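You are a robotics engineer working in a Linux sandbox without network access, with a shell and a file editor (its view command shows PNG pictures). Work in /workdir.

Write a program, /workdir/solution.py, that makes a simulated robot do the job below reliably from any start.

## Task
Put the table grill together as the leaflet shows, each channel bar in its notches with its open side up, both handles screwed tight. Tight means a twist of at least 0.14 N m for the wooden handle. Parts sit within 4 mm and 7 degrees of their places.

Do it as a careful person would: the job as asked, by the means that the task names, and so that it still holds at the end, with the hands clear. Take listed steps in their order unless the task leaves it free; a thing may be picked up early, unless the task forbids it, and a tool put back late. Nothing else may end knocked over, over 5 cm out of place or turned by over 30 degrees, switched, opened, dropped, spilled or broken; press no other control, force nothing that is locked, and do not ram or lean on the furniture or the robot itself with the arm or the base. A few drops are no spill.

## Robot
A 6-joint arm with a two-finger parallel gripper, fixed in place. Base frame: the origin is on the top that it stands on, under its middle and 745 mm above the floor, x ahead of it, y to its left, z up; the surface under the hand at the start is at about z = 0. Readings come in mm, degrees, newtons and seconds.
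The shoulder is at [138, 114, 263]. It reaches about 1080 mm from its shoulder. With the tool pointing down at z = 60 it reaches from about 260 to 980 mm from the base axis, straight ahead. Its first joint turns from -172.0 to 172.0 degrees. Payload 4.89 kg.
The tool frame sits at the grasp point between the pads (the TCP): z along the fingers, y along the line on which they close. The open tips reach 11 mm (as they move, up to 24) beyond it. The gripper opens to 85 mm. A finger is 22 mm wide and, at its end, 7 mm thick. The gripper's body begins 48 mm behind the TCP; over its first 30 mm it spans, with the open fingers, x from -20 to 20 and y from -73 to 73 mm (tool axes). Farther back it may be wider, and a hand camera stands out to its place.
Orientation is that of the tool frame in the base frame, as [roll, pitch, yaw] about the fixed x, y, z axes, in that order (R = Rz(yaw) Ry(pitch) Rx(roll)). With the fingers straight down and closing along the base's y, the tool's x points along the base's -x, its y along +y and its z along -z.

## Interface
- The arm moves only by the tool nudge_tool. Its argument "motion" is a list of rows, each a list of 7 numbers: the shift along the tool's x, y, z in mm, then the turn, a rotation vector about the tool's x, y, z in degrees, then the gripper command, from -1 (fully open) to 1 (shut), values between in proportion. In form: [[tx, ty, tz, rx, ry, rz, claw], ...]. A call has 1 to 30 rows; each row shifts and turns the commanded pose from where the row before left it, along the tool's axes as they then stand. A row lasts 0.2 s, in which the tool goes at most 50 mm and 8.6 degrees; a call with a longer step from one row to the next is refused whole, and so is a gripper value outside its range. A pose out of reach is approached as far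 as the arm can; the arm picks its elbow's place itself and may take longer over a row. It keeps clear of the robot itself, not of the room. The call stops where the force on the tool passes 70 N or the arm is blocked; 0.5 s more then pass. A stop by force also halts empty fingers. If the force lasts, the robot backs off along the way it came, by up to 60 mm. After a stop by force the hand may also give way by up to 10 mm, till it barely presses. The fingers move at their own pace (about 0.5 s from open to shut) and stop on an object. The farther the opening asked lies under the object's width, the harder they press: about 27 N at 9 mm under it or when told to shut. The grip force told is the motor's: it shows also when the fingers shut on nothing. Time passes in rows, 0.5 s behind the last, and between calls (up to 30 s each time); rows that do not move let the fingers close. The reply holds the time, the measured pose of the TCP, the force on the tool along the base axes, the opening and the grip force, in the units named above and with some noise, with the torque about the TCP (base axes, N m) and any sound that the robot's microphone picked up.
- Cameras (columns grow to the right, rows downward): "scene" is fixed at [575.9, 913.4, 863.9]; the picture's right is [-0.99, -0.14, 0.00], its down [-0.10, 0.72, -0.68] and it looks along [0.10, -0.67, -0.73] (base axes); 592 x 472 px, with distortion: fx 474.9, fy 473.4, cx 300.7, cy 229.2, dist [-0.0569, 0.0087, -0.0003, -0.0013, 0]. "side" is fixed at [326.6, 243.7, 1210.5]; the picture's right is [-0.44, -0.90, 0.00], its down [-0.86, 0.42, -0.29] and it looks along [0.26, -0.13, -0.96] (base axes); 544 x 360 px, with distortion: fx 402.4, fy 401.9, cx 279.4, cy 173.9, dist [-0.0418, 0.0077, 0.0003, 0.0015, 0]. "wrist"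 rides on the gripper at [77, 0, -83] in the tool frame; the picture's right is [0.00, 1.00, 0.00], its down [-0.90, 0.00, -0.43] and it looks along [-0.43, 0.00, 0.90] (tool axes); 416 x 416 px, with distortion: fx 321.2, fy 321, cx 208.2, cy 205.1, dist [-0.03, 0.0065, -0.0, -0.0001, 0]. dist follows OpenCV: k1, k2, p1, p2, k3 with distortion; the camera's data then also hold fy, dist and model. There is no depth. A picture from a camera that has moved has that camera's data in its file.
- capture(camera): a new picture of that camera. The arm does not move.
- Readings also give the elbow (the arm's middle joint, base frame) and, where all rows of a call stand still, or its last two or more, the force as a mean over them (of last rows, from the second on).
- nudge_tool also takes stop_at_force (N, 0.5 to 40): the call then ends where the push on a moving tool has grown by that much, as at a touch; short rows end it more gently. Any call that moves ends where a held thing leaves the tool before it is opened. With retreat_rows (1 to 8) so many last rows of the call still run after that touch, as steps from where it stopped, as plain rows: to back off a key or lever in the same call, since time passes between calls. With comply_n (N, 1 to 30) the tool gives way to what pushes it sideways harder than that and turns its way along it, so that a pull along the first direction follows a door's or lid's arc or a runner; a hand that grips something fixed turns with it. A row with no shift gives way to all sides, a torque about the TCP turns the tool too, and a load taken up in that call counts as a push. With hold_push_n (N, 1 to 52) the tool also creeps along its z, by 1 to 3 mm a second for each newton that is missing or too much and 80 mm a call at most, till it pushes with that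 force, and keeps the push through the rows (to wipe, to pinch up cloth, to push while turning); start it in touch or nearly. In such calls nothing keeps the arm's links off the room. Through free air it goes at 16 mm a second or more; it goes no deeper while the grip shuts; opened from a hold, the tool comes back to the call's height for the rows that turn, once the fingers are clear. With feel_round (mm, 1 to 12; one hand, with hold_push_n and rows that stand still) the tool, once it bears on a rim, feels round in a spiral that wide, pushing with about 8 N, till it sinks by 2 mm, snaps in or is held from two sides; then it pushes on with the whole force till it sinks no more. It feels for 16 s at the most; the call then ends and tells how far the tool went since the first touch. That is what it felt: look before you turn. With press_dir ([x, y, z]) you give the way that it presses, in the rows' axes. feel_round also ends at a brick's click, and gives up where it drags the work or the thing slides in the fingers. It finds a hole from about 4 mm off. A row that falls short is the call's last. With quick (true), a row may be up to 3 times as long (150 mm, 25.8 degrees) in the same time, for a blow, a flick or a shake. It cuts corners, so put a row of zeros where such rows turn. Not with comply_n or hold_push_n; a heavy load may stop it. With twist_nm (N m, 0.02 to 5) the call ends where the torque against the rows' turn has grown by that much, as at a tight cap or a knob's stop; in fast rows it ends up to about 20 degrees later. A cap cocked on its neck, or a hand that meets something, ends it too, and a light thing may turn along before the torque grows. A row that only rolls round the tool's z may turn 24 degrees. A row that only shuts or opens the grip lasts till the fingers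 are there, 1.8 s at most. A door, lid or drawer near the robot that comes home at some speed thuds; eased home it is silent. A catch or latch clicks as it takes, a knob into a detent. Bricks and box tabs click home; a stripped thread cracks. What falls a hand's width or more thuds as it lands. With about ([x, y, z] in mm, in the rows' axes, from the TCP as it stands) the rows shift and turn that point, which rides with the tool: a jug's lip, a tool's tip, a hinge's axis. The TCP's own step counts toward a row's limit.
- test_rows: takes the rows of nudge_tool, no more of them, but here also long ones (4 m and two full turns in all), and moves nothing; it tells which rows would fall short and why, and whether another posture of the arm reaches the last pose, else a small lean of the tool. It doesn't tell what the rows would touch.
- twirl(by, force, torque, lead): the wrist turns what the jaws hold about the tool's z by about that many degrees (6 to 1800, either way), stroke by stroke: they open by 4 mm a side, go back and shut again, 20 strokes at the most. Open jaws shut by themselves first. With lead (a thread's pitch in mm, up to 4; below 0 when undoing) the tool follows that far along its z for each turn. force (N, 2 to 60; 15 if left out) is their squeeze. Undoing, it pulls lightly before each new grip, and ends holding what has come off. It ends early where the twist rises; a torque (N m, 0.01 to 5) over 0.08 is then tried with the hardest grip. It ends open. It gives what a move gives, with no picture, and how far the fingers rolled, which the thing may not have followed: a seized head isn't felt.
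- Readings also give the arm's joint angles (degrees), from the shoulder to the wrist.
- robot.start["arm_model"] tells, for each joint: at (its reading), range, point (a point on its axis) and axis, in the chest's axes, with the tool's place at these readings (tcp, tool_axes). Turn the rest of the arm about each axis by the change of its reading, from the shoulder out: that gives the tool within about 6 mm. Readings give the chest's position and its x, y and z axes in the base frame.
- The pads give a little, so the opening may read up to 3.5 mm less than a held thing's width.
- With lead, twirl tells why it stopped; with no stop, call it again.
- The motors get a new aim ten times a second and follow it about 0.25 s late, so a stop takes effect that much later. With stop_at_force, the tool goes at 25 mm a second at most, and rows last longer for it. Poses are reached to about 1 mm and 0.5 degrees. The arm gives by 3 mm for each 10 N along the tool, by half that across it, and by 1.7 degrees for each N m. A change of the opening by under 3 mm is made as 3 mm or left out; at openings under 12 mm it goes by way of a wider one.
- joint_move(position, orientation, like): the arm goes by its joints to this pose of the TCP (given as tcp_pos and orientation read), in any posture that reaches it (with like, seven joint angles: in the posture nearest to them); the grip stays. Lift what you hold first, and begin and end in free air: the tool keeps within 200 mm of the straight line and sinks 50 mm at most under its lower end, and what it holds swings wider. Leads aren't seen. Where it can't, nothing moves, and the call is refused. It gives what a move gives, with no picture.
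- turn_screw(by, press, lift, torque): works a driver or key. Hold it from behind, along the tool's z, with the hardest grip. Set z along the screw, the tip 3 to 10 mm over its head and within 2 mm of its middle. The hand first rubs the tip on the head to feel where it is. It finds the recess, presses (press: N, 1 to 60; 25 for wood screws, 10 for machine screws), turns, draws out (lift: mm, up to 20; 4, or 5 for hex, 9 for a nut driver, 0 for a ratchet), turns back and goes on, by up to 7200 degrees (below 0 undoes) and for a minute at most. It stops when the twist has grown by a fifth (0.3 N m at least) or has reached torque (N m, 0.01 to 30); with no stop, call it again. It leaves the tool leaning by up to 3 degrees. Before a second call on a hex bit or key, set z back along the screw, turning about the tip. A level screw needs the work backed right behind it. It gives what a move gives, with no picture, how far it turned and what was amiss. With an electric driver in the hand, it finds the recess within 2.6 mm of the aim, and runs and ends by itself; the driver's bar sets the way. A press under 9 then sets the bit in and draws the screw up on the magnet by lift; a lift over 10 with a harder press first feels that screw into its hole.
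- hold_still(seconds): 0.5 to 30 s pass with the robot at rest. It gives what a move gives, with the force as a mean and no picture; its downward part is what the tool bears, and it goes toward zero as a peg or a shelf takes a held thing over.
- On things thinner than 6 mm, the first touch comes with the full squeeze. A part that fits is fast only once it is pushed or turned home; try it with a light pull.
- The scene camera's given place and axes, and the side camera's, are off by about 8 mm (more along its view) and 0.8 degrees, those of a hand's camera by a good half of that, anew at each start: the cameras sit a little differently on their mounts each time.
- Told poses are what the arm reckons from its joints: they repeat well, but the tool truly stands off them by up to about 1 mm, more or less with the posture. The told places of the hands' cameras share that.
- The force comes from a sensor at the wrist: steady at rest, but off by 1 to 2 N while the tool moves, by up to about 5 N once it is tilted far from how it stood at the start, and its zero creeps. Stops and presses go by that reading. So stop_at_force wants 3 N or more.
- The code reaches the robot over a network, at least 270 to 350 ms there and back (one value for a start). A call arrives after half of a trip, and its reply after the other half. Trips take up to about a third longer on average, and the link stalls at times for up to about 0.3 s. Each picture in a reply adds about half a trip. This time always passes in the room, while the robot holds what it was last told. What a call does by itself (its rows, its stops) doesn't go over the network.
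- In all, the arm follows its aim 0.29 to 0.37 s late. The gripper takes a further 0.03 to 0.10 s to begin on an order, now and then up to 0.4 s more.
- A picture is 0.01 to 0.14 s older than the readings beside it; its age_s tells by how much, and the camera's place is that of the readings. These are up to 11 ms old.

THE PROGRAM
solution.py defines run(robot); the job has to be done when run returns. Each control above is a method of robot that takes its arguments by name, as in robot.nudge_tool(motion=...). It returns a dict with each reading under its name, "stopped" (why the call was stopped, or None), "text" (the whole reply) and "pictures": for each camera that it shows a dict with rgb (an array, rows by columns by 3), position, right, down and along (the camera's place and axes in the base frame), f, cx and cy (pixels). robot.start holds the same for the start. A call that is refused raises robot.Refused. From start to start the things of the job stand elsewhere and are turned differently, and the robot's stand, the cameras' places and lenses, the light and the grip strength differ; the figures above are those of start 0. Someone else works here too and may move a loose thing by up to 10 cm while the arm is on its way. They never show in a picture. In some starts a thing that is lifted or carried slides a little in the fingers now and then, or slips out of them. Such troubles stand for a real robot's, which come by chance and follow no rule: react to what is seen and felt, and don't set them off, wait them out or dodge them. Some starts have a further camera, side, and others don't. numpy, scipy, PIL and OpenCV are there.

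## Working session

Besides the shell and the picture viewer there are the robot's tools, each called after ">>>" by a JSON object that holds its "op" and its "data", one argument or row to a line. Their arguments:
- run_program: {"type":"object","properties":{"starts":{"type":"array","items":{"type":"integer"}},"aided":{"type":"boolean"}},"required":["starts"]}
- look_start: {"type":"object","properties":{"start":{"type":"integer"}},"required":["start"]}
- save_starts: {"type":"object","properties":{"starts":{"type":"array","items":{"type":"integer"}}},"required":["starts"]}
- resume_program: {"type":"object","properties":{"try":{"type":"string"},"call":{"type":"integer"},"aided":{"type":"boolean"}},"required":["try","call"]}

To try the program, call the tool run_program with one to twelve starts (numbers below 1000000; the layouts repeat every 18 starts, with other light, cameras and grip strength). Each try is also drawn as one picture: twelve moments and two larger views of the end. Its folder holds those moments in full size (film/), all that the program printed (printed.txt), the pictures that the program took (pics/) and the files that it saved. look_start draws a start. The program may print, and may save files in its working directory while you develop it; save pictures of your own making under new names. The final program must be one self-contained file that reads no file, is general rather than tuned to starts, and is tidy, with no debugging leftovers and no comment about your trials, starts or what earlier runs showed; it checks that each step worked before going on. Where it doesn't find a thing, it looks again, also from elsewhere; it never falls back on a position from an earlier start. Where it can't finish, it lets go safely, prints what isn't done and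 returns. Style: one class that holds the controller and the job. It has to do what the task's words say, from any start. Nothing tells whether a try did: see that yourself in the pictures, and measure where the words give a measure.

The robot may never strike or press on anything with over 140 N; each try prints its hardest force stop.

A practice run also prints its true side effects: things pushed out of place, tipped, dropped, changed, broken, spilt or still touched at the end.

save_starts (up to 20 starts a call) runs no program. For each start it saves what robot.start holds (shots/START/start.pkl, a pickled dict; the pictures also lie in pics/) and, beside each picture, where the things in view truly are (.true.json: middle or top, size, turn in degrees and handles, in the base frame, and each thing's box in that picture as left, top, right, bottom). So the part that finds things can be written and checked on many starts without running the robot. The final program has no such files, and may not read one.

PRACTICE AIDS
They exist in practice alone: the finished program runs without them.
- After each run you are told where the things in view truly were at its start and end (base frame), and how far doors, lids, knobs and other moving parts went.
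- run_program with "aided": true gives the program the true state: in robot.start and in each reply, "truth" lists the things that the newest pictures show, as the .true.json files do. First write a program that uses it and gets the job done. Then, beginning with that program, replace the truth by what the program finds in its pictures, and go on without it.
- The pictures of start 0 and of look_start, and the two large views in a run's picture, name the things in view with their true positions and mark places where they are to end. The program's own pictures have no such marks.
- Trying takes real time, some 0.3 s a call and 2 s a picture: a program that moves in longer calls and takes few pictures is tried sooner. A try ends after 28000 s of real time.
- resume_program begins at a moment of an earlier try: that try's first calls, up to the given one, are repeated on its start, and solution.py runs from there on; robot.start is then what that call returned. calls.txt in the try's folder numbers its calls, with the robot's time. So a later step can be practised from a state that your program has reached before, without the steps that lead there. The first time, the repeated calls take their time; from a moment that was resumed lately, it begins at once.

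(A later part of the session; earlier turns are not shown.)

```bash
cd /workdir && ./build.sh dev/log.py && wc -l src/*.py && cat src/a_head.py src/b_kit.py src/b_class.py
```

```text
  125 src/a_head.py
   75 src/a_kin.py
   52 src/b_class.py
  106 src/b_kit.py
  249 src/c_vision.py
   76 src/d_room.py
  162 src/e_motion.py
  412 src/f_job.py
 1257 total
"""Puts the table grill together in the leaflet's order.

The parts are found by colour and placed by fitting their edges in the hand camera's pictures.
Lengths are in mm and angles in degrees. A pose is a 4 x 4 matrix in the base frame. A part's own
frame has its origin under its middle, x along its length and z up.
"""

from contextlib import suppress
from functools import lru_cache, partial
from itertools import accumulate, pairwise, product
from types import SimpleNamespace

import cv2
import numpy as np
from numpy.linalg import inv, norm
from scipy.ndimage import gaussian_filter, gaussian_filter1d
from scipy.spatial.transform import Rotation


# ---------------------------------------------------------------------------------------- geometry

def frame(x=0.0, y=0.0, z=0.0, rx=0.0, ry=0.0, rz=0.0):
    """The pose with this position and this roll, pitch and yaw; arrays give as many poses."""
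    values = np.stack(np.broadcast_arrays(x, y, z, rx, ry, rz), -1)
    rows = values.reshape(-1, 6)
    poses = np.tile(np.eye(4), (len(rows), 1, 1))
    poses[:, :3, :3] = Rotation.from_euler("xyz", rows[:, 3:], degrees=True).as_matrix()
    poses[:, :3, 3] = rows[:, :3]
    return poses.reshape(*values.shape[:-1], 4, 4)


def steps(start, end):
    """The shift and the rotation vector from one pose to another, in the first one's axes."""
    change = inv(start) @ end
    return np.r_[change[:3, 3], Rotation.from_matrix(change[:3, :3]).as_rotvec(degrees=True)]


def stepped(start, step):
    """The pose that a shift and a rotation vector lead to."""
    change = np.eye(4)
    change[:3] = np.c_[Rotation.from_rotvec(step[3:], degrees=True).as_matrix(), step[:3]]
    return start @ change


def apply(pose, points):
    """Points given in a pose's frame, in the frame that the pose is given in."""
    return points @ np.swapaxes(pose[..., :3, :3], -1, -2) + pose[..., None, :3, 3]


def raised(pose, height):
    return frame(z=height) @ pose


def heading(pose):
    return np.degrees(np.arctan2(pose[1, 0], pose[0, 0]))


def distance(first, second):
    return norm(first[..., :3, 3] - second[..., :3, 3], axis=-1)


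def combinations(*choices):
    """One array for each list of choices; together they run through every combination."""
    return np.array(list(product(*choices)), float).T


def ramp(value, low, high):
    return np.clip((value - low) / (high - low), 0, 1)


# A shape is a union of boxes, each a matrix that maps the cube with these corners onto the box.
CUBE = np.array(list(product((-1.0, 1.0), repeat=3)))


def box(x0, x1, y0, y1, z0, z1):
    middle = frame((x0 + x1) / 2, (y0 + y1) / 2, (z0 + z1) / 2)
    return middle @ np.diag([(x1 - x0) / 2, (y1 - y0) / 2, (z1 - z0) / 2, 1])


def slab(start, end, depth, width):
    """A box whose upper face runs between two (x, z) points."""
    dx, dz = np.subtract(end, start)
    slope = frame(start[0], 0, start[1], ry=-np.degrees(np.arctan2(dz, dx)))
    return slope @ box(0, np.hypot(dx, dz), -width / 2, width / 2, -depth, 0)


def pairs(*boxes):
    """The boxes and their mirror images along x."""
    return [np.diag([side, 1, 1, 1]) @ one for one in boxes for side in (1, -1)]


def tray(length, width, wall, height):
    x, y = length / 2, width / 2
    return [box(-x, x, -y, y, 0, wall), *pairs(box(x - wall, x, -y, y, 0, height)),
            box(-x, x, y - wall, y, 0, height), box(-x, x, -y, wall - y, 0, height)]


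def distance_to(shape, points):
    """The signed distance of points from a shape."""
    excess = (abs(apply(inv(shape), points)) - 1) * norm(shape[:, None, :3, :3], axis=2)
    return (norm(np.maximum(excess, 0), axis=-1) + np.minimum(excess.max(-1), 0)).min(0)


def hidden_by(shape, eye, points):
    """Which points lie behind a shape as seen from the eye."""
    eyes = apply(inv(shape), eye[None])
    rays = apply(inv(shape), points) - eyes + 1e-9
    limit = 1 - 0.25 / norm(shape[:, None, :3, :3], axis=2)
    near, far = (-limit - eyes) / rays, (limit - eyes) / rays
    enter, leave = np.minimum(near, far).max(-1), np.maximum(near, far).min(-1)
    return ((enter < leave) & (enter < 1) & (leave > 0)).any(0)


def creases(shape, spacing):
    """Points along a shape's edges, and the edges' directions there."""
    points, directions = [], []
    for one, turn, (a, b) in product(shape, range(3), CUBE[:4, 1:]):
        along, first, second = np.roll(one[:3, :3].T, turn, axis=0)
        count = int(np.ceil(2 * norm(along) / spacing))
        line = one[:3, 3] + a * first + b * second + np.outer((2 * np.arange(count) + 1) / count - 1, along)
        around = [0.1 * (i * first / norm(first) + j * second / norm(second)) for i, j in CUBE[:4, 1:]]
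        filled = sum(distance_to(shape, line + side) < 0 for side in around)
        points.append(line[filled % 2 == 1])
        directions.append(np.tile(along / norm(along), (len(points[-1]), 1)))
    return np.vstack(points), np.vstack(directions)


# ----------------------------------------------------------------------------------------- the kit

# A "handle" lies on its side with its brass end towards +x; an "upright" is one stood on that end.
SHAPES = {kind: np.array(boxes) for kind, boxes in {
    "firebox": [
        box(-160, 160, -110, 110, 0, 17.5), box(-134, 134, -54, 84, 37, 41),
        box(-134, 134, -54, -50, 37, 68), box(-134, 134, 80, 84, 37, 68),
        *pairs(box(134, 138, -54, 105, 37, 78.3), box(134, 138, -104, -54, 62, 80),
               box(134, 138, -54, -37.6, 37, 101), box(134, 138, -32.4, 57.4, 37, 101),
               box(134, 138, 57.4, 105, 37, 83), box(134, 138, 62.6, 91.4, 37, 101),
               box(134, 138, 96.6, 105, 37, 101), box(138, 194, -3, 29, 61, 65), box(174, 182, 9, 17, 65, 76),
               box(97, 103, -106, -54, 61, 67.5), box(97, 103, -106, -100, 61, 77.5),
               box(97, 103, -66, -60, 61, 77.5))],
    "rack": [box(-75, 75, -60, 60, 0, 8.5),
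             *pairs(*[box(52, 68, max(y - 17.5, -60), min(y + 17.5, 60), 8.5, 23.5) for y in (-63, -21, 21, 63)])],
    "handle": [box(-27, 13, -14, 14, 0, 28), box(13, 27, -11.5, 11.5, 2.5, 25.5)],
    "upright": [box(-11.5, 11.5, -11.5, 11.5, 0, 14), box(-14, 14, -14, 14, 14, 54)],
    "pan": [*tray(230, 100, 2, 23), box(-20, 20, -3, 3, 0, 42)],
    "gutter": tray(267, 32, 3, 18),
    "rail": [box(-133.3, 133.3, -2, 2, 0, 8), box(-149, 149, -2, 2, 8, 24), *pairs(box(122, 149, -2, 2, 24, 34)),
             *[box(x - 6, x + 6, -2, 2, 24, 34) for x in range(-96, 97, 32)]],
    "shield": [box(-133.3, 133.3, -2, 2, 0, 8), box(-149, 149, -2, 2, 8, 50),
               *pairs(slab((0, 81), (80, 78), 40, 4), slab((80, 78), (135, 67.5), 40, 4),
                      slab((135, 67.5), (149, 50), 20, 4))],
    "bar": [box(-85, 85, -6.8, 6.8, 0, 1.7), box(-85, 85, 6.8, 8.5, 1.7, 16), box(-85, 85, -8.5, -6.8, 1.7, 16)],
}.items()}
EDGES = {kind: creases(shape, 4) for kind, shape in SHAPES.items()}
EXTENTS = {kind: apply(shape, CUBE).max((0, 1)) for kind, shape in SHAPES.items()}  # half length, half width, height
TURNS = {"firebox": [0], "rack": [0], "handle": [0], "upright": range(0, 360, 30)}  # others look alike end for end
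STAND_UP = frame(-14, 0, 27, ry=90)  # a handle's frame in that of the upright which it becomes
ON_END = frame(8, 0, 85, ry=-90) @ frame(rz=np.array([0, 180]))  # a bar's frame when it stands on either end
NEXT_SIDE = frame(0, 8, 8, rx=90)  # the frame that a bar gets once it lies on its next side

# The leaflet's steps, each with its part's seat in the firebox's frame (y towards the back).
STEPS = [("right handle", "upright", frame(178, 13, 66)), ("left handle", "upright", frame(-178, 13, 66)),
         ("ember pan", "pan", frame(0, 15, 40.5)), ("grease gutter", "gutter", frame(0, -83, 67.5)),
         ("front rail", "rail", frame(0, -35, 70.3)), ("rear rail", "rail", frame(0, 60, 75)),
         ("wind shield", "shield", frame(0, 94, 75)),
         *[(f"channel bar {i + 1}", "bar", frame(32 * i - 112, 0, 96, ry=-2.8, rz=90)) for i in range(8)]]
RACK_SLOTS = [("rail", frame(0, -42, 8.5)), ("rail", frame(0, 0, 8.5)), ("shield", frame(0, 42, 8.5))]

# How each thing looks from above: (colour, height, x0, x1, y0, y1, weight). A negative weight marks
# a patch beside the thing, where that colour should be missing.
GREY, RED, WOOD, BRASS, TABLE = range(5)


def rim(colour, z, x, y, gap, width, weight):
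    """Four patches round a rectangle."""
    return [(colour, z, *patch, weight / 4) for patch in (
        (-x, x, y + gap, y + gap + width), (-x, x, -y - gap - width, -y - gap),
        (x + gap, x + gap + width, -y, y), (-x - gap - width, -x - gap, -y, y))]


LOOKS = {
    "firebox": [(GREY, 55, -130, 130, -48, 78, 0.4), (RED, 17, -158, 158, -108, -60, 0.4),
                (RED, 17, 140, 158, -108, 108, 0.1), (RED, 17, -158, -140, -108, 108, 0.1),
                *rim(RED, 17, 160, 110, 4, 20, -0.6), *rim(GREY, 17, 160, 110, 4, 40, -0.2)],
    "rack": [(WOOD, 12, -73, 73, -58, 34, 0.8), *rim(WOOD, 12, 75, 60, 3, 15, -0.8),
             (RED, 70, -140, 140, 38, 46, 0.4), (RED, 70, -140, 140, -46, -38, -0.2)],
    "pan": [(GREY, 12, -113, 113, -48, 48, 1), *rim(GREY, 12, 115, 50, 3, 15, -1)],
    "gutter": [(RED, 10, -132, 132, -15, 15, 1), *rim(RED, 10, 134, 16, 3, 12, -1.2)],
    "bar": [(GREY, 10, -84, 84, -7, 7, 1), *rim(GREY, 10, 85, 9, 2.5, 8, -1.3)],
    "handle": [(WOOD, 14, -26, 26, -12, 12, 0.8), (BRASS, 14, 14, 26, -10, 10, 0.2),
               (BRASS, 14, -26, 10, -10, 10, -0.2), *rim(WOOD, 14, 27, 14, 2, 8, -1)],
    "upright": [(WOOD, 50, -10, 10, -10, 10, 1), *rim(WOOD, 50, 10, 10, 5, 8, -1)],
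}


def variants(kind, pose):
    """The poses in which a thing would lie just as it does in this one."""
    return pose @ frame(rz=np.array(TURNS.get(kind, [0, 180])))


def grips(width, release, openings, lows, offsets=(0,), tilts=(0,), sides=(0,), skews=(0,), turns=(0, 180), cost=0.0):
    """Ways to take a thing across a width, with the fingertips' lowest corner at one of the lows.

    A positive tilt raises the camera. A hand that comes leaning to the side or skewed turns the thing
    square as it shuts, so its pose on the approach differs from the one in which it then holds."""
    ways = np.zeros(np.prod([len(c) for c in (openings, lows, offsets, tilts, sides, skews, turns)]), [
        ("approach", float, (4, 4)), ("hold", float, (4, 4)), ("width", float), ("opening", int),
        ("release", int), ("low", float), ("cost", float)]).view(np.recarray)
    opening, low, x, tilt, side, skew, turn = combinations(openings, lows, offsets, tilts, sides, skews, turns)
    aim = frame(z=low + 11 * abs(np.sin(np.radians(tilt))), ry=-tilt, rz=turn) @ frame(z=fingertip(width), rx=180)
    ways.approach, ways.hold = frame(x, rx=side, rz=skew) @ aim, frame(x) @ aim
    ways.width, ways.release, ways.low = width, release, low
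    ways.opening = opening + width / np.cos(np.radians(skew)) - width + 22 * abs(np.tan(np.radians(skew)))
    ways.cost = (cost + ((x - offsets[0]) / 40) ** 2 + (side / 8) ** 2 + (skew / 12) ** 2
                 + abs(low - lows[0]) / 6 + abs(opening - openings[0]) / 8)
    return ways


TILTS = (0, -10, 10, -20, 20, -30, 30, 38, 45, 52, 58)
GRIPS = {kind: np.concatenate(ways).view(np.recarray) for kind, ways in {
    "handle": [grips(28, 46, (48, 40), (4,), tilts=(*TILTS, -35, 64), skews=(0, -15, 15, -30, 30)),
               grips(54, 62, (68,), (4,), tilts=TILTS, turns=(90, 270), cost=2)],
    "upright": [grips(28, 40, (50, 42), (20,), turns=range(0, 360, 30))],
    "pan": [grips(6, 18, (26,), (25,), tilts=TILTS, skews=(0, -15, 15, -30, 30)),
            grips(40, 50, (56,), (25,), tilts=TILTS, turns=(90, 270), cost=2)],
    "gutter": [grips(32, 39, (48, 42), (4,), (0, -25, 25, -50, 50), TILTS, skews=(0, -15, 15))],
    "rail": [grips(4, 13, (16, 13), (14, 17, 20, 22), (0,), TILTS, (0, -3, 3))],
    "shield": [grips(4, 14, (20,), (50,), (0,), TILTS)],
    "bar": [grips(17, 22, (32, 26), (9, 4), (0, -20, 20, -45, 45, -68, 68), TILTS, skews=(0, -12, 12, -24, 24, -35, 35)),
            grips(17, 22, (30,), (10,), (0, -35, 35, -68, 68), TILTS, (-16, 16), (0, -18, 18, -35, 35), cost=3)],
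}.items()}


# ----------------------------------------------------------------------------------------- the job

CELL, ROOM = 10, 1400  # the room's chart: the size of a cell, and how far it reaches from the shoulder
TALLEST = 280  # nothing on the table is taken to be higher
SWING = 20  # how far a held part may have turned between the pads
ATTEMPTS = 20
SURE = 0.6  # the least colour score that counts as a find
STRAY = 0.3  # the least score of a bar that lies loose on the grill
CLEAR_EDGES, SHARP_EDGES = 0.3, 0.38  # the agreement of edges that shows a thing, and that which leaves no doubt
HANDLES = ("handle", "upright")
DIRECT = {"upright": np.inf, "pan": np.inf, "gutter": 9, "rail": np.inf, "shield": np.inf, "bar": 7}


class GrillAssembly:
    """Holds what is known of the room, moves the arm and does the leaflet's steps.

    A thing has a kind, a pose, the base that it stands on (None for the table) and, once it is in
    place, its seat. A bar is upset if its open side is not up. A step that goes wrong raises RuntimeError."""

    def __init__(self, robot):
        self.robot, self.reading, self.failures = robot, robot.start, (RuntimeError, robot.Refused)
        self.shoulder = np.add(robot.start["chest position"], robot.start["arm_model"]["point"][0])
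        self.claw = 1 - 2 * min(self.gap(), 85) / 85
        self.mounts = {camera: np.eye(4) for camera in robot.start["pictures"]}
        self.camera = inv(self.tool()) @ self.pose_of(robot.start["pictures"]["wrist"])
        self.tints = {}
        self.floor = self.grid(self.shoulder, ROOM, CELL)
        self.table = self.leeway = self.heights = self.firebox = self.held = None
        self.things, self.mishaps = [], []
        self.lost, self.setbacks, self.random = True, 0, np.random.default_rng(0)

    def tool(self):
        return frame(*self.reading["tcp_pos"], *self.reading["orientation"])

    def gap(self):
        return self.reading["finger_gap"]

    def others(self, thing):
        return [other for other in self.things if other is not thing]

    def add(self, kind, pose, base=None):
        self.things.append(SimpleNamespace(kind=kind, pose=pose, base=base, home=None, seat=None, upset=False))
        return self.things[-1]

    def relocate(self, thing, pose):
        """Notes a thing's new pose; what stands on it goes along."""
        change = pose @ inv(thing.pose)
        for other in self.things:
            if other is thing or other.base is thing:
                other.pose = change @ other.pose
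```

```bash
cd /workdir && cat src/c_vision.py
```

```text
    # ------------------------------------------------------------------------------------- seeing

    @staticmethod
    def pose_of(picture):
        pose = frame(*picture["position"])
        pose[:3, :3] = Rotation.from_matrix(np.transpose([picture[k] for k in ("right", "down", "along")])).as_matrix()
        return pose

    def look(self, camera="wrist"):
        """A new picture with its camera's data."""
        picture = self.robot.capture(camera=camera)["pictures"][camera]
        logs = np.log(cv2.GaussianBlur(picture["rgb"].astype(np.float32), (0, 0), 0.7) + 8)
        shades = np.dstack([logs[..., 1], logs[..., 0] - logs[..., 1], logs[..., 1] - logs[..., 2]])
        view = SimpleNamespace(camera=camera, told=self.pose_of(picture), lens=picture, shades=shades,
                               clear=np.ones(logs.shape[:2], np.uint8))
        if camera == "wrist":
            view.clear = self.unhidden(view, self.tool() @ fingers(self.gap()), 14)
        view.inner = cv2.erode(view.clear, np.ones((7, 7), np.uint8), borderValue=0)
        return view

    def eye(self, view):
        """The true pose of a view's camera, as far as its mount is known."""
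        return view.told @ self.mounts[view.camera]

    def project(self, view, points, eye=None):
        """The pixels of points; those behind the camera land far outside the picture."""
        local = apply(inv(self.eye(view) if eye is None else eye), points)
        x, y = np.moveaxis(np.clip(local[..., :2] / np.maximum(local[..., 2:], 1e-3), -3, 3), -1, 0)
        lens, square = view.lens, x * x + y * y
        k1, k2, p1, p2 = lens["dist"][:4]
        gain = 1 + k1 * np.minimum(square, 1.5) + k2 * np.minimum(square, 1.5) ** 2
        return np.stack([lens["f"] * (x * gain + 2 * p1 * x * y + p2 * (square + 2 * x * x)) + lens["cx"],
                         lens["fy"] * (y * gain + 2 * p2 * x * y + p1 * (square + 2 * y * y)) + lens["cy"]], -1)

    def unhidden(self, view, shape, margin):
        """The mask of a view's pixels that neither the fingers nor this shape cover."""
        covered = np.zeros_like(view.clear)
        for one in shape:
            points = apply(one, CUBE)
            points = (points[:, None] + points[None]).reshape(-1, 3) / 2
            points = points[apply(inv(self.eye(view)), points)[:, 2] > 15]
            if len(points):
                cv2.fillConvexPoly(covered, cv2.convexHull(self.project(view, points).astype(np.int32)), 1)
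        return view.clear & ~cv2.dilate(covered, np.ones((2 * margin + 1,) * 2, np.uint8))

    @staticmethod
    def sample(image, pixels, method=cv2.INTER_LINEAR):
        return cv2.remap(image, pixels.astype(np.float32), None, method)

    def learn_tint(self, views):
        """Finds the table's hue in one camera: that of the warmest large area in the arm's reach."""
        floor = self.grid((self.shoulder[0], self.shoulder[1]), 850, 10)
        hues = np.vstack([self.sample(view.shades, self.project(view, floor), cv2.INTER_NEAREST)[
            self.sample(view.clear, self.project(view, floor), cv2.INTER_NEAREST) > 0] for view in views])[:, 1:]
        tint = hues[np.argsort(hues.sum(1))[int(0.7 * len(hues)):int(0.85 * len(hues))]].mean(0)
        for _ in range(4):
            tint = np.median(hues[norm(hues - tint, axis=1) < 0.08], axis=0)
        self.tints[views[0].camera] = tint

    def colours(self, view):
        """How much each pixel is grey, red, wood, brass or table, from 0 to 1."""
        red, yellow = np.moveaxis(view.shades[..., 1:] - self.tints[view.camera], -1, 0)
        return np.dstack([ramp(-red - yellow, 0.07, 0.19), ramp(red - 0.5 * yellow, 0.06, 0.18),
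                          ramp(yellow - 0.7 * abs(red), 0.03, 0.11), ramp(yellow, 0.33, 0.5),
                          ramp(-np.hypot(red, yellow), -0.1, -0.05)]).astype(np.float32)

    @staticmethod
    def grid(middle, reach, step):
        """A square of points on the table, rows along y and columns along x."""
        offsets = np.arange(-reach, reach + step / 2, step)
        x, y = np.meshgrid(middle[0] + offsets, middle[1] + offsets)
        return np.dstack([x, y, np.zeros_like(x)])

    def chart(self, views, masks, points):
        """The colours at these points, mostly from the steepest views; NaN where none shows them."""
        total = weights = 0
        for view, mask in zip(views, masks):
            pixels, rays = self.project(view, points), self.eye(view)[:3, 3] - points
            weight = self.sample(mask, pixels, cv2.INTER_NEAREST) * (rays[..., 2] / norm(rays, axis=-1)) ** 10
            total = total + weight[..., None].astype(np.float32) * self.sample(self.colours(view), pixels)
            weights = weights + weight[..., None].astype(np.float32)
        return total / np.where(weights > 0, weights, np.nan)

    def locate(self, kind, views, middle, reach, step, known=(), pull=0.0):
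        """The likely poses of things of one kind near a place, as (score, pose), the best first. The
        pull is what a score counts less for each mm from that place."""
        patches = LOOKS[kind]
        size = int(np.ceil(max(np.hypot(max(map(abs, p[2:4])), max(map(abs, p[4:6]))) for p in patches) / step))
        points = self.grid(middle, reach + size * step, step)
        masks = [self.unhidden(view, self.solid(known), 2) for view in views]
        charts = {z: np.nan_to_num(self.chart(views, masks, points + [0, 0, z]), nan=0.3)
                  for z in {patch[1] for patch in patches}}
        best, yaws = np.full(points.shape[:2], -1.0, np.float32), np.zeros(points.shape[:2])
        local = self.grid((0, 0), size * step, step)
        for yaw in np.arange(0, 360 / len(variants(kind, np.eye(4))), np.clip(130 / size, 3, 6)):
            x, y, _ = np.moveaxis(apply(frame(rz=-yaw), local) / step, -1, 0)
            kernels = {}
            for colour, z, x0, x1, y0, y1, weight in patches:
                inside = (ramp(np.minimum(x - x0 / step, x1 / step - x), -0.5, 0.5)
                          * ramp(np.minimum(y - y0 / step, y1 / step - y), -0.5, 0.5))
                kernels[colour, z] = kernels.get((colour, z), 0) + weight * inside / inside.sum()
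            score = sum(cv2.filter2D(charts[z][..., colour], -1, kernel.astype(np.float32))
                        for (colour, z), kernel in kernels.items())
            yaws[score > best] = yaw
            best = np.maximum(best, score)
        found = []
        best[abs(points[..., :2] - middle[:2]).max(-1) > reach] = -1
        while best.max() > 0.3 and len(found) < 16:
            cell = np.unravel_index((best - pull * norm(points[..., :2] - middle[:2], axis=-1)).argmax(), best.shape)
            pose = frame(*points[cell], rz=yaws[cell])
            found.append((float(best[cell]), pose))
            best[(abs(apply(inv(pose), points)[..., :2]) < EXTENTS[kind][:2] + 6).all(-1)] = -1
        return found

    def visible_edges(self, kind, pose, view, others):
        """The points on a thing's edges that a view shows, their pixels, and the edges' directions there."""
        eye, (local, directions) = self.eye(view)[:3, 3], EDGES[kind]
        points = apply(pose, local)
        pixels = self.project(view, points)
        along = self.project(view, apply(pose, local + directions)) - pixels
        seen = self.sample(view.inner, pixels[None], cv2.INTER_NEAREST)[0] > 0
        seen &= norm(along, axis=1) * norm(points - eye, axis=1) > 0.3 * view.lens["f"]
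        seen[seen] = ~hidden_by(np.vstack([pose @ SHAPES[kind], others]), eye, points[seen])
        return local[seen], pixels[seen], along[seen] / norm(along[seen], axis=1, keepdims=True)

    def edge_profiles(self, kind, pose, view, others, offsets):
        """For each visible point on a thing's edges: the picture's edge strength across that edge,
        and how far the edge moves with the six steps of the thing and the six of the camera."""
        local, pixels, along = self.visible_edges(kind, pose, view, others)
        if not len(local):
            return np.zeros((0, len(offsets))), np.zeros((0, 12))
        across = along[:, ::-1] * [1, -1]
        lines = pixels[:, None] + offsets[:, None] * across[:, None]
        shades = sum(self.sample(view.shades, lines + k * along[:, None], cv2.INTER_CUBIC) for k in (-1.5, 0, 1.5)) / 3
        strength = norm(np.gradient(shades, offsets, axis=1) * [1, 3, 3], axis=-1)
        strength = strength / (strength + 0.08) * self.sample(view.inner, lines, cv2.INTER_NEAREST)
        moved = [self.project(view, apply(stepped(pose, step), local)) for step in 0.1 * np.eye(6)]
        moved += [self.project(view, apply(pose, local), stepped(self.eye(view), step)) for step in 0.1 * np.eye(6)]
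        return strength, ((np.array(moved) - pixels) * across).sum(-1).T / 0.1

    def fit(self, kind, pose, views, spread, others=(), mount_spread=(0,) * 6):
        """Moves a thing, within about the spread of its six steps, until its edges lie on those in
        the views; with a mount spread, the camera's mount is corrected too. Gives the pose and how
        well the edges agree, from 0 to 1."""
        spread, camera = np.r_[spread, mount_spread], views[0].camera
        mount, others = self.mounts[camera], self.solid(others)
        state, result, agreement = np.zeros(12), pose, 0.0
        for reach, searches in ((40, [(5, 2.5, 1.2), (1.2,)]), (8, [(1.2,)])):
            offsets = np.arange(-reach, reach + 0.1, 0.5)
            strength, slopes = map(np.vstack, zip(*[self.edge_profiles(kind, result, view, others, offsets)
                                                    for view in views]))
            if len(strength) < 12:
                break
            change, agreement = max((self.align(strength, slopes * spread, offsets, state, blurs) for blurs in searches),
                                    key=lambda found: found[1])
            state = state + change
            result = stepped(pose, (state * spread)[:6])
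            self.mounts[camera] = stepped(mount, (state * spread)[6:])
        return result, agreement

    @staticmethod
    def align(strength, slopes, offsets, state, blurs):
        """The change of the state (in spreads) that brings most edge points onto strong edges."""
        rows, change = np.arange(len(strength)), np.zeros(len(state))

        def columns(shifts):
            return np.clip(np.rint(2 * (shifts - offsets[0])).astype(int), 0, len(offsets) - 1)

        _, gains, directions = np.linalg.svd(slopes, full_matrices=False)
        for blur in blurs:
            soft = gaussian_filter1d(strength, 2 * blur, axis=1) - 0.5 * gaussian_filter1d(strength, 6 * blur, axis=1)
            for direction in 3 * list(directions[gains > 1]):
                pace = min(0.3 * blur / abs(slopes @ direction).max(), 0.2)
                trials = change + np.outer(np.arange(-40, 41) * pace, direction)
                scores = soft[rows, columns(trials @ slopes.T)].sum(1) - 0.15 * ((state + trials) ** 2).sum(1)
                change = trials[scores.argmax()]
        before, after = np.roll(strength, 1, axis=1), np.roll(strength, -1, axis=1)
        peaks = strength * ((strength > before) & (strength >= after))
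        places = offsets + 0.25 * (after - before) / np.maximum(2 * strength - before - after, 1e-6)
        for width in (1.5, 1.2, 1.0, 0.8, 0.8, 0.8):
            votes = peaks * np.exp(-0.5 * ((offsets - (slopes @ change)[:, None]) / width) ** 2)
            weights, targets = 0.5 * votes.max(1) ** 2, places[rows, votes.argmax(1)]
            change = np.linalg.solve(slopes.T * weights @ slopes + np.eye(len(state)),
                                     slopes.T @ (weights * np.where(weights > 1e-4, targets, 0)) - state)
        return change, float(votes.max(1).mean())

    def is_upset(self, thing, views):
        """Tells whether a thing is a bar that shows no pair of bright rims, as it would with its open side up."""
        x, y = np.meshgrid(np.arange(-75, 75), np.arange(-12, 12.1, 0.5))
        contrasts = []
        for view in views if thing.kind == "bar" else ():
            pixels = self.project(view, apply(thing.pose, np.dstack([x, y, np.full(x.shape, 16)])))
            profiles = self.sample(view.shades, pixels, cv2.INTER_CUBIC)[..., 0].reshape(len(y), 10, -1).mean(-1)
            seen = self.sample(view.clear, pixels, cv2.INTER_NEAREST).reshape(len(y), 10, -1).all((0, 2))
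            rims = cv2.dilate(cv2.morphologyEx(profiles, cv2.MORPH_TOPHAT, np.ones((11, 1))), np.ones((3, 1)))
            if seen.any():
                contrasts.append(np.median(np.minimum(rims[:-31], rims[31:]).max(0)[seen]))
        return bool(max(contrasts, default=1) < 0.08)

    def resting_poses(self):
        """Gives, for one direction after the other, the poses in which a bar could rest on the grill."""
        points = apply(inv(self.firebox.pose), np.vstack([apply(thing.pose, EDGES[thing.kind][0]) for thing in self.things]))
        relief = np.zeros((400, 400), np.float32)

        def cells(places):
            return tuple(np.moveaxis(np.clip(np.rint(places[..., :2] / 2).astype(int) + 200, 0, 399), -1, 0))

        np.maximum.at(relief, cells(points), points[:, 2])
        relief = cv2.dilate(relief, cv2.getStructuringElement(cv2.MORPH_ELLIPSE, (7, 7)))
        places, axis = frame(*combinations(range(-240, 241, 20), range(-240, 241, 2))), np.arange(-80, 81, 10)
        slopes = np.arange(-0.5, 0.51, 0.02)
        for yaw in np.arange(0, 180, 1.5):
            level = frame(rz=yaw) @ places
            level = level[(abs(level[:, :2, 3]) < EXTENTS["firebox"][:2] + 30).all(1)]
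            heights = (relief[cells(apply(level, np.outer(axis, (1, 0, 0))))][:, None] - np.outer(slopes, axis)).max(-1)
            yield self.firebox.pose @ level @ frame(z=heights.min(1), ry=-np.degrees(np.arctan(slopes[heights.argmin(1)])))

    def strange_edges(self, view):
        """The edges in a view that no known thing accounts for. Each pixel holds a vector as long as its
        edge is strong, at twice the edge's angle."""
        down, right = np.gradient(view.shades[..., 0])
        steepness, known = np.hypot(right, down) + 1e-6, np.zeros(down.shape, complex)
        edges = (down - 1j * right) ** 2 / steepness ** 2
        for thing in self.things:
            _, pixels, along = self.visible_edges(thing.kind, thing.pose, view, self.solid(self.others(thing)))
            known[tuple(pixels.round().astype(int).T[::-1])] = (along @ [1, 1j]) ** 2
        edges *= ramp((edges.conj() * gaussian_filter(known, 2)).real, 0.02, 0) * steepness / (steepness + 0.05)
        return cv2.GaussianBlur(np.dstack([edges.real, edges.imag]).astype(np.float32) * view.clear[..., None], (0, 0), 1)

    def locate_stray(self, views):
        """The likeliest pose of a bar that has fallen onto the grill, as (score, pose): its top has
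        an edge on either side and none in between."""
        fields, found = [self.strange_edges(view) for view in views], []
        marks = combinations((-8, 8, 0), np.linspace(-80, 80, 9), (16,))[[1, 0, 2]].T
        for poses in self.resting_poses():
            scores = 0
            for view, field in zip(views, fields):
                pixels = self.project(view, apply(poses, marks))
                along = (pixels[:, -1:] - pixels[:, -9:-8]) @ [1, 1j]
                edges = self.sample(field, pixels) @ [1, -1j] * (along / abs(along)) ** 2
                scores += (edges[:, :-9].real.mean(1) - 0.7 * abs(edges[:, -9:]).mean(1)) / len(views)
            found.append((float(scores.max()), poses[scores.argmax()]))
        return max(found, key=lambda one: one[0])

    @staticmethod
    def solid(things):
        """The shape that these things make together."""
        return np.vstack([np.zeros((0, 4, 4))] + [thing.pose @ SHAPES[thing.kind] for thing in things])
```

```bash
cd /workdir && sed -n 1,330p src/f_job.py
```

```text
    # ------------------------------------------------------------------------------------ finding

    def sweep(self):
        """Takes pictures of all the table that is in reach, from high up."""
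        counts = np.ceil(2 * norm(self.table[:3, :2], axis=0) / 350).astype(int)
        x, y = combinations(*[(2 * np.arange(count) + 1) / count - 1 for count in counts])
        stations = list(apply(self.table, np.c_[x, y, 0 * x]))
        views = []
        while stations:
            station = stations.pop(int(np.argmin(norm(stations - self.tool()[:3, 3], axis=1))))
            outward = (station - self.shoulder) * [1, 1, 0]
            if norm(outward) > 150:
                try:
                    views.append(self.look_at(station + outward * (np.clip(norm(outward), 300, 980) / norm(outward) - 1), 500))
                except RuntimeError as problem:
                    print(f"part of the table was not seen: {problem}")
        if not views:
            raise RuntimeError("the table cannot be seen")
        return views

    def survey(self, views):
        """Finds the firebox and every part on the table, and charts what else is in the way."""
        bare = self.bare_table(views)
        self.measure_table(bare)
        self.things = [thing for thing in self.things if self.firebox is thing
                       or (self.firebox is thing.base and (thing.kind != "bar" or thing.seat is not None))]
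        middle, reach = self.table[:3, 3], abs(self.table[:2, :2]).sum(1).max()
        for kind, count in (("firebox", 1), ("rack", 1), ("pan", 1), ("gutter", 1), ("bar", 8), ("handle", 2), ("upright", 2)):
            count -= sum(thing.kind == kind or (kind in HANDLES and thing.kind in HANDLES) for thing in self.things)
            found = self.locate(kind, views, middle, reach, 3 if kind in HANDLES else 4, self.things) if count > 0 else []
            for score, pose in [one for one in found if abs(apply(inv(self.table), one[1][None, :3, 3])).max() < 1][:count]:
                if score > SURE:
                    self.adopt(self.add(kind, pose), views)
        if self.firebox is None:
            raise RuntimeError("the firebox was not found")
        self.chart_heights(bare)

    def adopt(self, thing, views):
        """Takes in a newly found thing, and what stands in it."""
        if thing.kind == "firebox":
            self.firebox = thing
        if thing.kind not in HANDLES:
            self.measure(thing, views, [5, 5, 0, 0, 0, 2])
        if thing.kind == "rack":
            for kind, slot in RACK_SLOTS:
                pose, agreement = self.fit(kind, thing.pose @ slot, views, [12, 1, 0, 1, 0, 0.5], self.things)
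                if agreement > CLEAR_EDGES:
                    self.add(kind, pose, thing)

    def search_grill(self, views):
        """Looks on the grill for the bars that are neither in their seats nor on the table."""
        for _ in range(8 - sum(thing.kind == "bar" for thing in self.things)):
            score, pose = self.locate_stray(views)
            if score < STRAY:
                break
            bar = self.add("bar", pose, self.firebox)
            self.measure(bar, views, [10, 1.5, 2, 0, 1.5, 1], least=0)
            bar.upset, bar.home = self.is_upset(bar, views), (self.free_spots(bar, "bar")[0][0], None)

    def view_firebox(self, count):
        """Takes so many pictures of the firebox: two from above its ends, the others aslant."""
        views = []
        for x in (88, -88, 0, 0, 0)[:count]:
            views.append(self.look_at(apply(self.firebox.pose, np.array([[x, 0, 60]]))[0], 310, views))
        return views

    def calibrate(self):
        """Measures the firebox and the hand camera's mount together, and gives the views of it."""
        for _ in range(2):
            views, mount = self.view_firebox(5), self.mounts["wrist"]
            if [self.measure(self.firebox, views, [5, 5, 0, 0, 0, 1.5], [4, 4, 5, 0.5, 0.5, 0.5], least)
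                    for least in (CLEAR_EDGES, SHARP_EDGES)][-1]:
                return views
            self.mounts["wrist"] = mount
            self.find(self.firebox)
        raise RuntimeError("the firebox could not be measured")

    def measure(self, thing, views, spread, mount_spread=(0,) * 6, least=CLEAR_EDGES):
        """Corrects a thing's pose from views in which it is expected, and tells whether it is there."""
        pose, agreement = self.fit(thing.kind, thing.pose, views, spread, self.others(thing), mount_spread)
        if agreement > least:
            self.relocate(thing, pose)
        return agreement > least

    def sight(self, thing, view):
        """Finds a thing again in a view, even if it has been moved; tells whether it did."""
        if thing.base is not None:
            return self.measure(thing.base, [view], [2, 2, 0, 0, 0, 1]) and self.measure(thing, [view], [4, 1, 0.5, 0.5, 0.5, 0.5])
        known = [other for other in self.others(thing) if other.base is not thing]
        found = self.locate(thing.kind, [view], thing.pose[:3, 3], 125, 1.5 if thing.kind in HANDLES else 2.5, known, 0.001)
        if not found or found[0][0] < SURE:
            return False
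        self.relocate(thing, min(variants(thing.kind, found[0][1]), key=lambda pose: abs(steps(thing.pose, pose)[5])))
        thing.upset = self.is_upset(thing, [view])
        return thing.kind in HANDLES or thing.upset or self.measure(thing, [view], [3, 3, 0, 0, 0, 2])

    def find(self, thing):
        """Goes to look at a thing, if need be from several sides; what stands on edge is seen aslant."""
        views, side = [], (thing.base.pose @ frame(rx=30) if thing.base else thing.pose)[:3, 2]
        for reach in (170 + 1.2 * EXTENTS[thing.kind][0], 400, 400):
            views.append(self.look_at(thing.pose[:3, 3] + [0, 0, EXTENTS[thing.kind][2] / 2], reach, views, side))
            if self.sight(thing, views[-1]):
                return
        raise RuntimeError(f"the {thing.kind} is not where it was")

    def is_there(self, thing, view):
        """Tells whether a close view, which may show little or nothing of it, agrees with a thing's place."""
        if thing.base is None and thing is not self.firebox:
            inside = EXTENTS[thing.kind] * combinations(np.linspace(-0.9, 0.9, 19), (-0.5, 0, 0.5), (0.4,)).T
            bare = self.chart([view], [view.clear], apply(thing.pose, inside)[None])[..., TABLE]
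            if (bare > 0.5).sum() > 0.3 * np.isfinite(bare).sum():
                return False
        if thing.kind in HANDLES or thing.upset:
            return True
        _, agreement = self.fit(thing.kind, thing.pose, [view], [1.5, 1.5, 0.5, 0, 0, 0.4], self.others(thing))
        return not 0 < agreement < CLEAR_EDGES

    # ----------------------------------------------------------------------------------- handling

    def lift(self, height):
        """Raises the hand, and stops if what it holds is caught."""
        if self.feel_towards(raised(self.tool(), height), 4, 10):
            raise RuntimeError("something holds it down")

    def pick(self, thing, way):
        """Grips a thing and lifts it; tells whether it was still there."""
        goal = thing.pose @ way.approach
        self.set_gap(way.opening)
        self.travel(raised(goal, 50))
        if not self.is_there(thing, self.look()):
            self.setbacks += 1
            return False
        self.mishaps.append(goal)
        if self.feel_towards(goal, 4, 6) and distance(self.tool(), goal) > 3:
            raise RuntimeError("the fingers met something")
        grasp = way.hold @ inv(way.approach) @ inv(thing.pose) @ self.tool()
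        grasp[:3, :3] = way.hold[:3, :3]
        self.set_gap(0)
        if abs(self.gap() - way.width) > min(3, way.width / 2):
            raise RuntimeError("the fingers did not shut on it")
        self.mishaps.pop()
        self.held = SimpleNamespace(thing=thing, grasp=grasp, width=way.width, release=way.release)
        if thing.base is not self.firebox:
            thing.home = thing.pose, thing.base
        self.lift(45)
        thing.base = None
        return True

    def let_go(self, base):
        """Leaves the held thing on a base, and draws the fingers off it."""
        held, self.held = self.held, None
        held.thing.pose, held.thing.base = self.tool() @ inv(held.grasp), base
        self.set_gap(held.release)
        self.feel_towards(self.tool() @ frame(z=-15), 4, 10)
        self.lift(35)

    def bring_over(self, target):
        """Carries the held thing to above a pose, and gives the tool's pose down there."""
        goal = target @ self.held.grasp
        self.travel(raised(goal, 45 + EXTENTS[self.held.thing.kind][0] * np.sin(np.radians(SWING))))
        return goal

    def lower(self, goal, slack, search):
        """Lowers the held thing towards a pose of the tool. If it stays more than the slack above it, the
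        hand pushes it level and may then search for the way in. Gives the height that remains."""
        def height():
            return self.tool()[2, 3] - goal[2, 3]

        if not (self.feel_towards(raised(goal, 14), 4, 5) or self.feel_towards(raised(goal, -9), 1.5, 4)):
            raise RuntimeError("there is nothing under it")
        if height() > slack:
            self.feel_towards(raised(goal, -9), 1.5, 9)
        before = 45
        while search and slack < height() < before - 1.5:
            before = height()
            self.follow([self.tool()] * 5, hold_push_n=8, feel_round=5, press_dir=(-self.tool()[2, :3]).tolist())
        return height()

    def put_down(self, target, base=None):
        """Sets the held thing down on the table or in the rack."""
        thing = self.held.thing
        self.lower(self.bring_over(target), 5, base is not None)
        self.let_go(base)
        thing.pose = target

    def hover(self, seat):
        """Brings the held thing over its seat, checks that the firebox is there, and gives the tool's pose at the seat."""
        held = self.held
        goal, view = self.bring_over(self.firebox.pose @ seat), self.look()
        held.thing.pose = self.tool() @ inv(held.grasp)
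        if not self.is_there(self.firebox, view):
            raise RuntimeError("the firebox is not where it was")
        return goal

    def insert(self, seat):
        """Lowers the held part into its seat and lets go; tells whether it was felt to go right in."""
        thing = self.held.thing
        for aside, enough in ((0, 6), (2, 6), (-2, 7), (0, 9)):
            # A bar finds its notches by its own weight; searching would shake the others out of place.
            height = self.lower(self.hover(seat @ frame(y=aside)), 2, thing.kind != "bar")
            if height < enough:
                self.let_go(self.firebox)
                return abs(height) < 2 or self.touch_top(thing, self.firebox.pose @ seat) < 2.2
            self.lift(45 - height)
        raise RuntimeError("it does not go in")

    def touch_top(self, thing, place):
        """Feels with the fingertips how far a thing stands above its place."""
        gap = max(0, GRIPS[thing.kind].width.min() - 9)
        poses = variants(thing.kind, place) @ frame(z=EXTENTS[thing.kind][2] + fingertip(gap), rx=180)
        goal = poses[self.effort(poses).argmin()]
        self.set_gap(gap)
        self.travel(raised(goal, 30))
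        touched = self.feel_towards(raised(goal, -5), 1.5, 4)
        height = self.tool()[2, 3] - goal[2, 3]
        self.lift(35)
        if not touched:
            thing.base = None
            raise RuntimeError(f"the {thing.kind} is not on the firebox")
        thing.pose[2, 3] = place[2, 3] + height
        return height

    def screw_on(self, seat):
        """Sets the held handle on its stud and screws it tight."""
        thing, goal = self.held.thing, self.hover(seat)
        high = self.lower(goal, 7.5, True) > 7.5
        if high and not self.feel_towards(raised(self.tool(), 20), 4, 10):
            raise RuntimeError("the handle did not find its stud")
        self.held = None
        thing.pose, thing.base = self.firebox.pose @ seat, self.firebox
        if high:  # the thread holds it, so it has slid down between the pads and is gripped anew
            self.set_gap(44)
            self.feel_towards(raised(goal, 4), 2, 6)
        turned, tight = 0, False
        for _ in range(5):
            self.reading = self.robot.twirl(by=720, force=15, torque=0.25, lead=1.25)
            turned += self.reading["fingers rolled"]
            tight = "twist" in str(self.reading["stopped"]) and turned > 540
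            if tight:
                break
            if self.reading["stopped"]:  # it has jammed too soon, so the thread is started anew
                self.reading, turned = self.robot.twirl(by=-turned - 90, force=30, lead=-1.25), 0
        self.set_gap(44)
        self.lift(45)
        return tight

    def check_firebox(self):
        """Measures the firebox anew, and gives the views of it."""
        views = self.view_firebox(2)
        pose, agreement = self.fit("firebox", self.firebox.pose, views, [2, 2, 0, 0, 0, 0.7], self.others(self.firebox))
        if agreement < SHARP_EDGES or distance(pose, self.firebox.pose) > 6:
            raise RuntimeError("the firebox is not where it was")
        self.relocate(self.firebox, pose)
        return views

    def is_seated(self, thing, seat, felt, views):
        """Tells whether a part sits in its seat. One that was felt to go home can be off only lengthwise."""
        if thing.kind in HANDLES:
            return felt
        if felt:
            thing.pose = self.firebox.pose @ seat
        if not self.measure(thing, views, [3, 0.5, 0.5, 0.3, 0.2 if felt else 1, 0.2]):
            thing.base = None
            raise RuntimeError(f"the {thing.kind} is not on the firebox")
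        thing.upset, error = self.is_upset(thing, views), steps(self.firebox.pose @ seat, thing.pose)[0]
        if felt:
            thing.pose = self.firebox.pose @ seat @ frame(error)
        return felt and not thing.upset and abs(error) < 2.2

    def advance(self, kind, seat):
        """Moves one part of this kind on towards its seat, and tells whether it now sits there."""
        loose = [thing for thing in self.things if thing.seat is None and thing.kind in (HANDLES if kind in HANDLES else [kind])]
        if not loose:
            raise RuntimeError("none is in sight")
        thing = loose[np.argmin([norm(one.pose[:3, 3] - self.shoulder) / 150 - 9 * (one.base is self.firebox) - 6 * (one.kind == "upright")
                                 for one in loose] + self.doubt(len(loose)))]
        if thing.base is not self.firebox:
            self.find(thing)
        ready = thing.kind == kind and not thing.upset
        direct = ready and self.plan(thing, variants(kind, self.firebox.pose @ seat), limit=DIRECT[kind])
        if direct:
            way, target = direct
            seat = inv(self.firebox.pose) @ target
            if self.pick(thing, way):
                felt = self.screw_on(seat) if kind == "upright" else self.insert(seat)
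                thing.seat = seat if self.is_seated(thing, seat, felt, self.check_firebox()) else None
            return thing.seat is not None
        if thing.kind == "handle":
            self.stand_up(thing)
        elif thing.upset and thing.base is None:
            self.turn_over(thing)
        else:
            self.move_closer(thing)
        return False

    def carry(self, thing, plan):
        """Carries out a plan that ends on the table; tells whether the thing was still there."""
        if plan is None:
            raise RuntimeError(f"there is no way to grip the {thing.kind}")
        found = self.pick(thing, plan[0])
        if found:
            self.put_down(plan[1])
        return found

    def move_closer(self, thing):
        """Puts a thing down where it is easy to grip."""
        return self.carry(thing, self.plan(thing, *self.free_spots(thing, thing.kind)))

    def stand_up(self, handle):
        """Stands a handle on its brass end, or at least brings it to where that can be done."""
        spots, costs = self.free_spots(handle, "upright")
        plan = self.plan(handle, spots @ STAND_UP, costs)
        if plan is None:
            self.move_closer(handle)
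        elif self.carry(handle, plan):
            handle.kind, handle.pose = "upright", handle.pose @ inv(STAND_UP)

    def turn_over(self, bar):
        """Lays a bar on its next side: it is stood on end, and taken up again by its other two sides."""
        spots, costs = self.free_spots(bar, "bar")
        stands = (spots[:, None] @ ON_END).reshape(-1, 4, 4)
        regrips = (stands @ NEXT_SIDE)[:, None] @ GRIPS["bar"].hold[GRIPS["bar"].cost == 0]
        plan = self.plan(bar, stands, np.repeat(costs, 2) + self.effort(regrips).min(1))
        if plan is not None:
            if not self.carry(bar, plan):
                return
            bar.pose = bar.pose @ NEXT_SIDE
        if not self.move_closer(bar):
            raise RuntimeError("the bar is not where it was")
```

```bash
cd /workdir && sed -n 331,700p src/f_job.py
```

```text
    def gather(self):
        """Fetches a bar that the arm reaches only lying low, while the grill is not yet in its way;
        tells whether that work is over."""
        far = [thing for thing in self.things if thing.kind == "bar" and norm((thing.pose[:3, 3] - self.shoulder)[:2]) > 1000]
        if not far or self.setbacks > 2:
            return True
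        self.find(far[0])
        self.move_closer(far[0])
        return False

    def free_hand(self):
        """Puts back what the hand holds, or else sets it down where it is, and raises the hand."""
        if self.held and self.held.thing.base is None:
            with suppress(*self.failures):
                self.lift(30)
                self.put_down(*self.held.thing.home)
        if self.held:
            self.feel_towards(raised(self.tool(), -self.tool()[2, 3]), 3, 12)
            self.let_go(self.held.thing.base)
        elif self.tool()[2, 3] < 200:
            self.set_gap(min(85, self.gap() + 8))
            self.lift(45)

    def take_stock(self):
        """Gets to know the table, the kit and the hand camera, at the start and after a setback."""
        if self.firebox is None:
            view = self.look("scene")
            self.learn_tint([view])
            self.measure_table(self.bare_table([view]))
            self.things, self.heights = [], np.full(self.leeway.shape, TALLEST)
        views = self.sweep()
        self.learn_tint(views)
        if self.firebox is None:
            self.survey(views)
        close_views = self.calibrate()
        self.survey(views)
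        self.search_grill(close_views)

    def persist(self, name, action):
        """Repeats an action until it tells that it is done; tells whether it came to that."""
        self.setbacks = 0
        for _ in range(ATTEMPTS):
            try:
                if self.lost:
                    self.free_hand()
                    self.take_stock()
                    self.lost = False
                if action():
                    return True
            except self.failures as problem:
                print(f"{name}: {problem}")
                self.setbacks, self.lost = self.setbacks + 1, True
        return False

    def review(self):
        """Looks the grill over, and notes the bars that have crept along their notches."""
        views = self.check_firebox()
        for thing in self.things:
            if thing.kind == "bar" and thing.seat is not None and not self.is_seated(thing, thing.seat, True, views):
                thing.seat = None
        return True

    def steps_left(self):
        taken = [thing.seat for thing in self.things if thing.seat is not None]
        return [step for step in STEPS if not any(distance(step[2], seat) < 1 for seat in taken)]

    def run(self):
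        self.persist("getting ready", self.gather)
        for _ in range(3):
            if not all(self.persist(name, partial(self.advance, kind, seat)) for name, kind, seat in self.steps_left()):
                break
            if self.persist("the last look", self.review) and not self.steps_left():
                print("the grill is put together")
                return
        with suppress(*self.failures):
            self.free_hand()
        print("not done:", ", ".join(step[0] for step in self.steps_left()) or "the last look")


def run(robot):
    GrillAssembly(robot).run()
```

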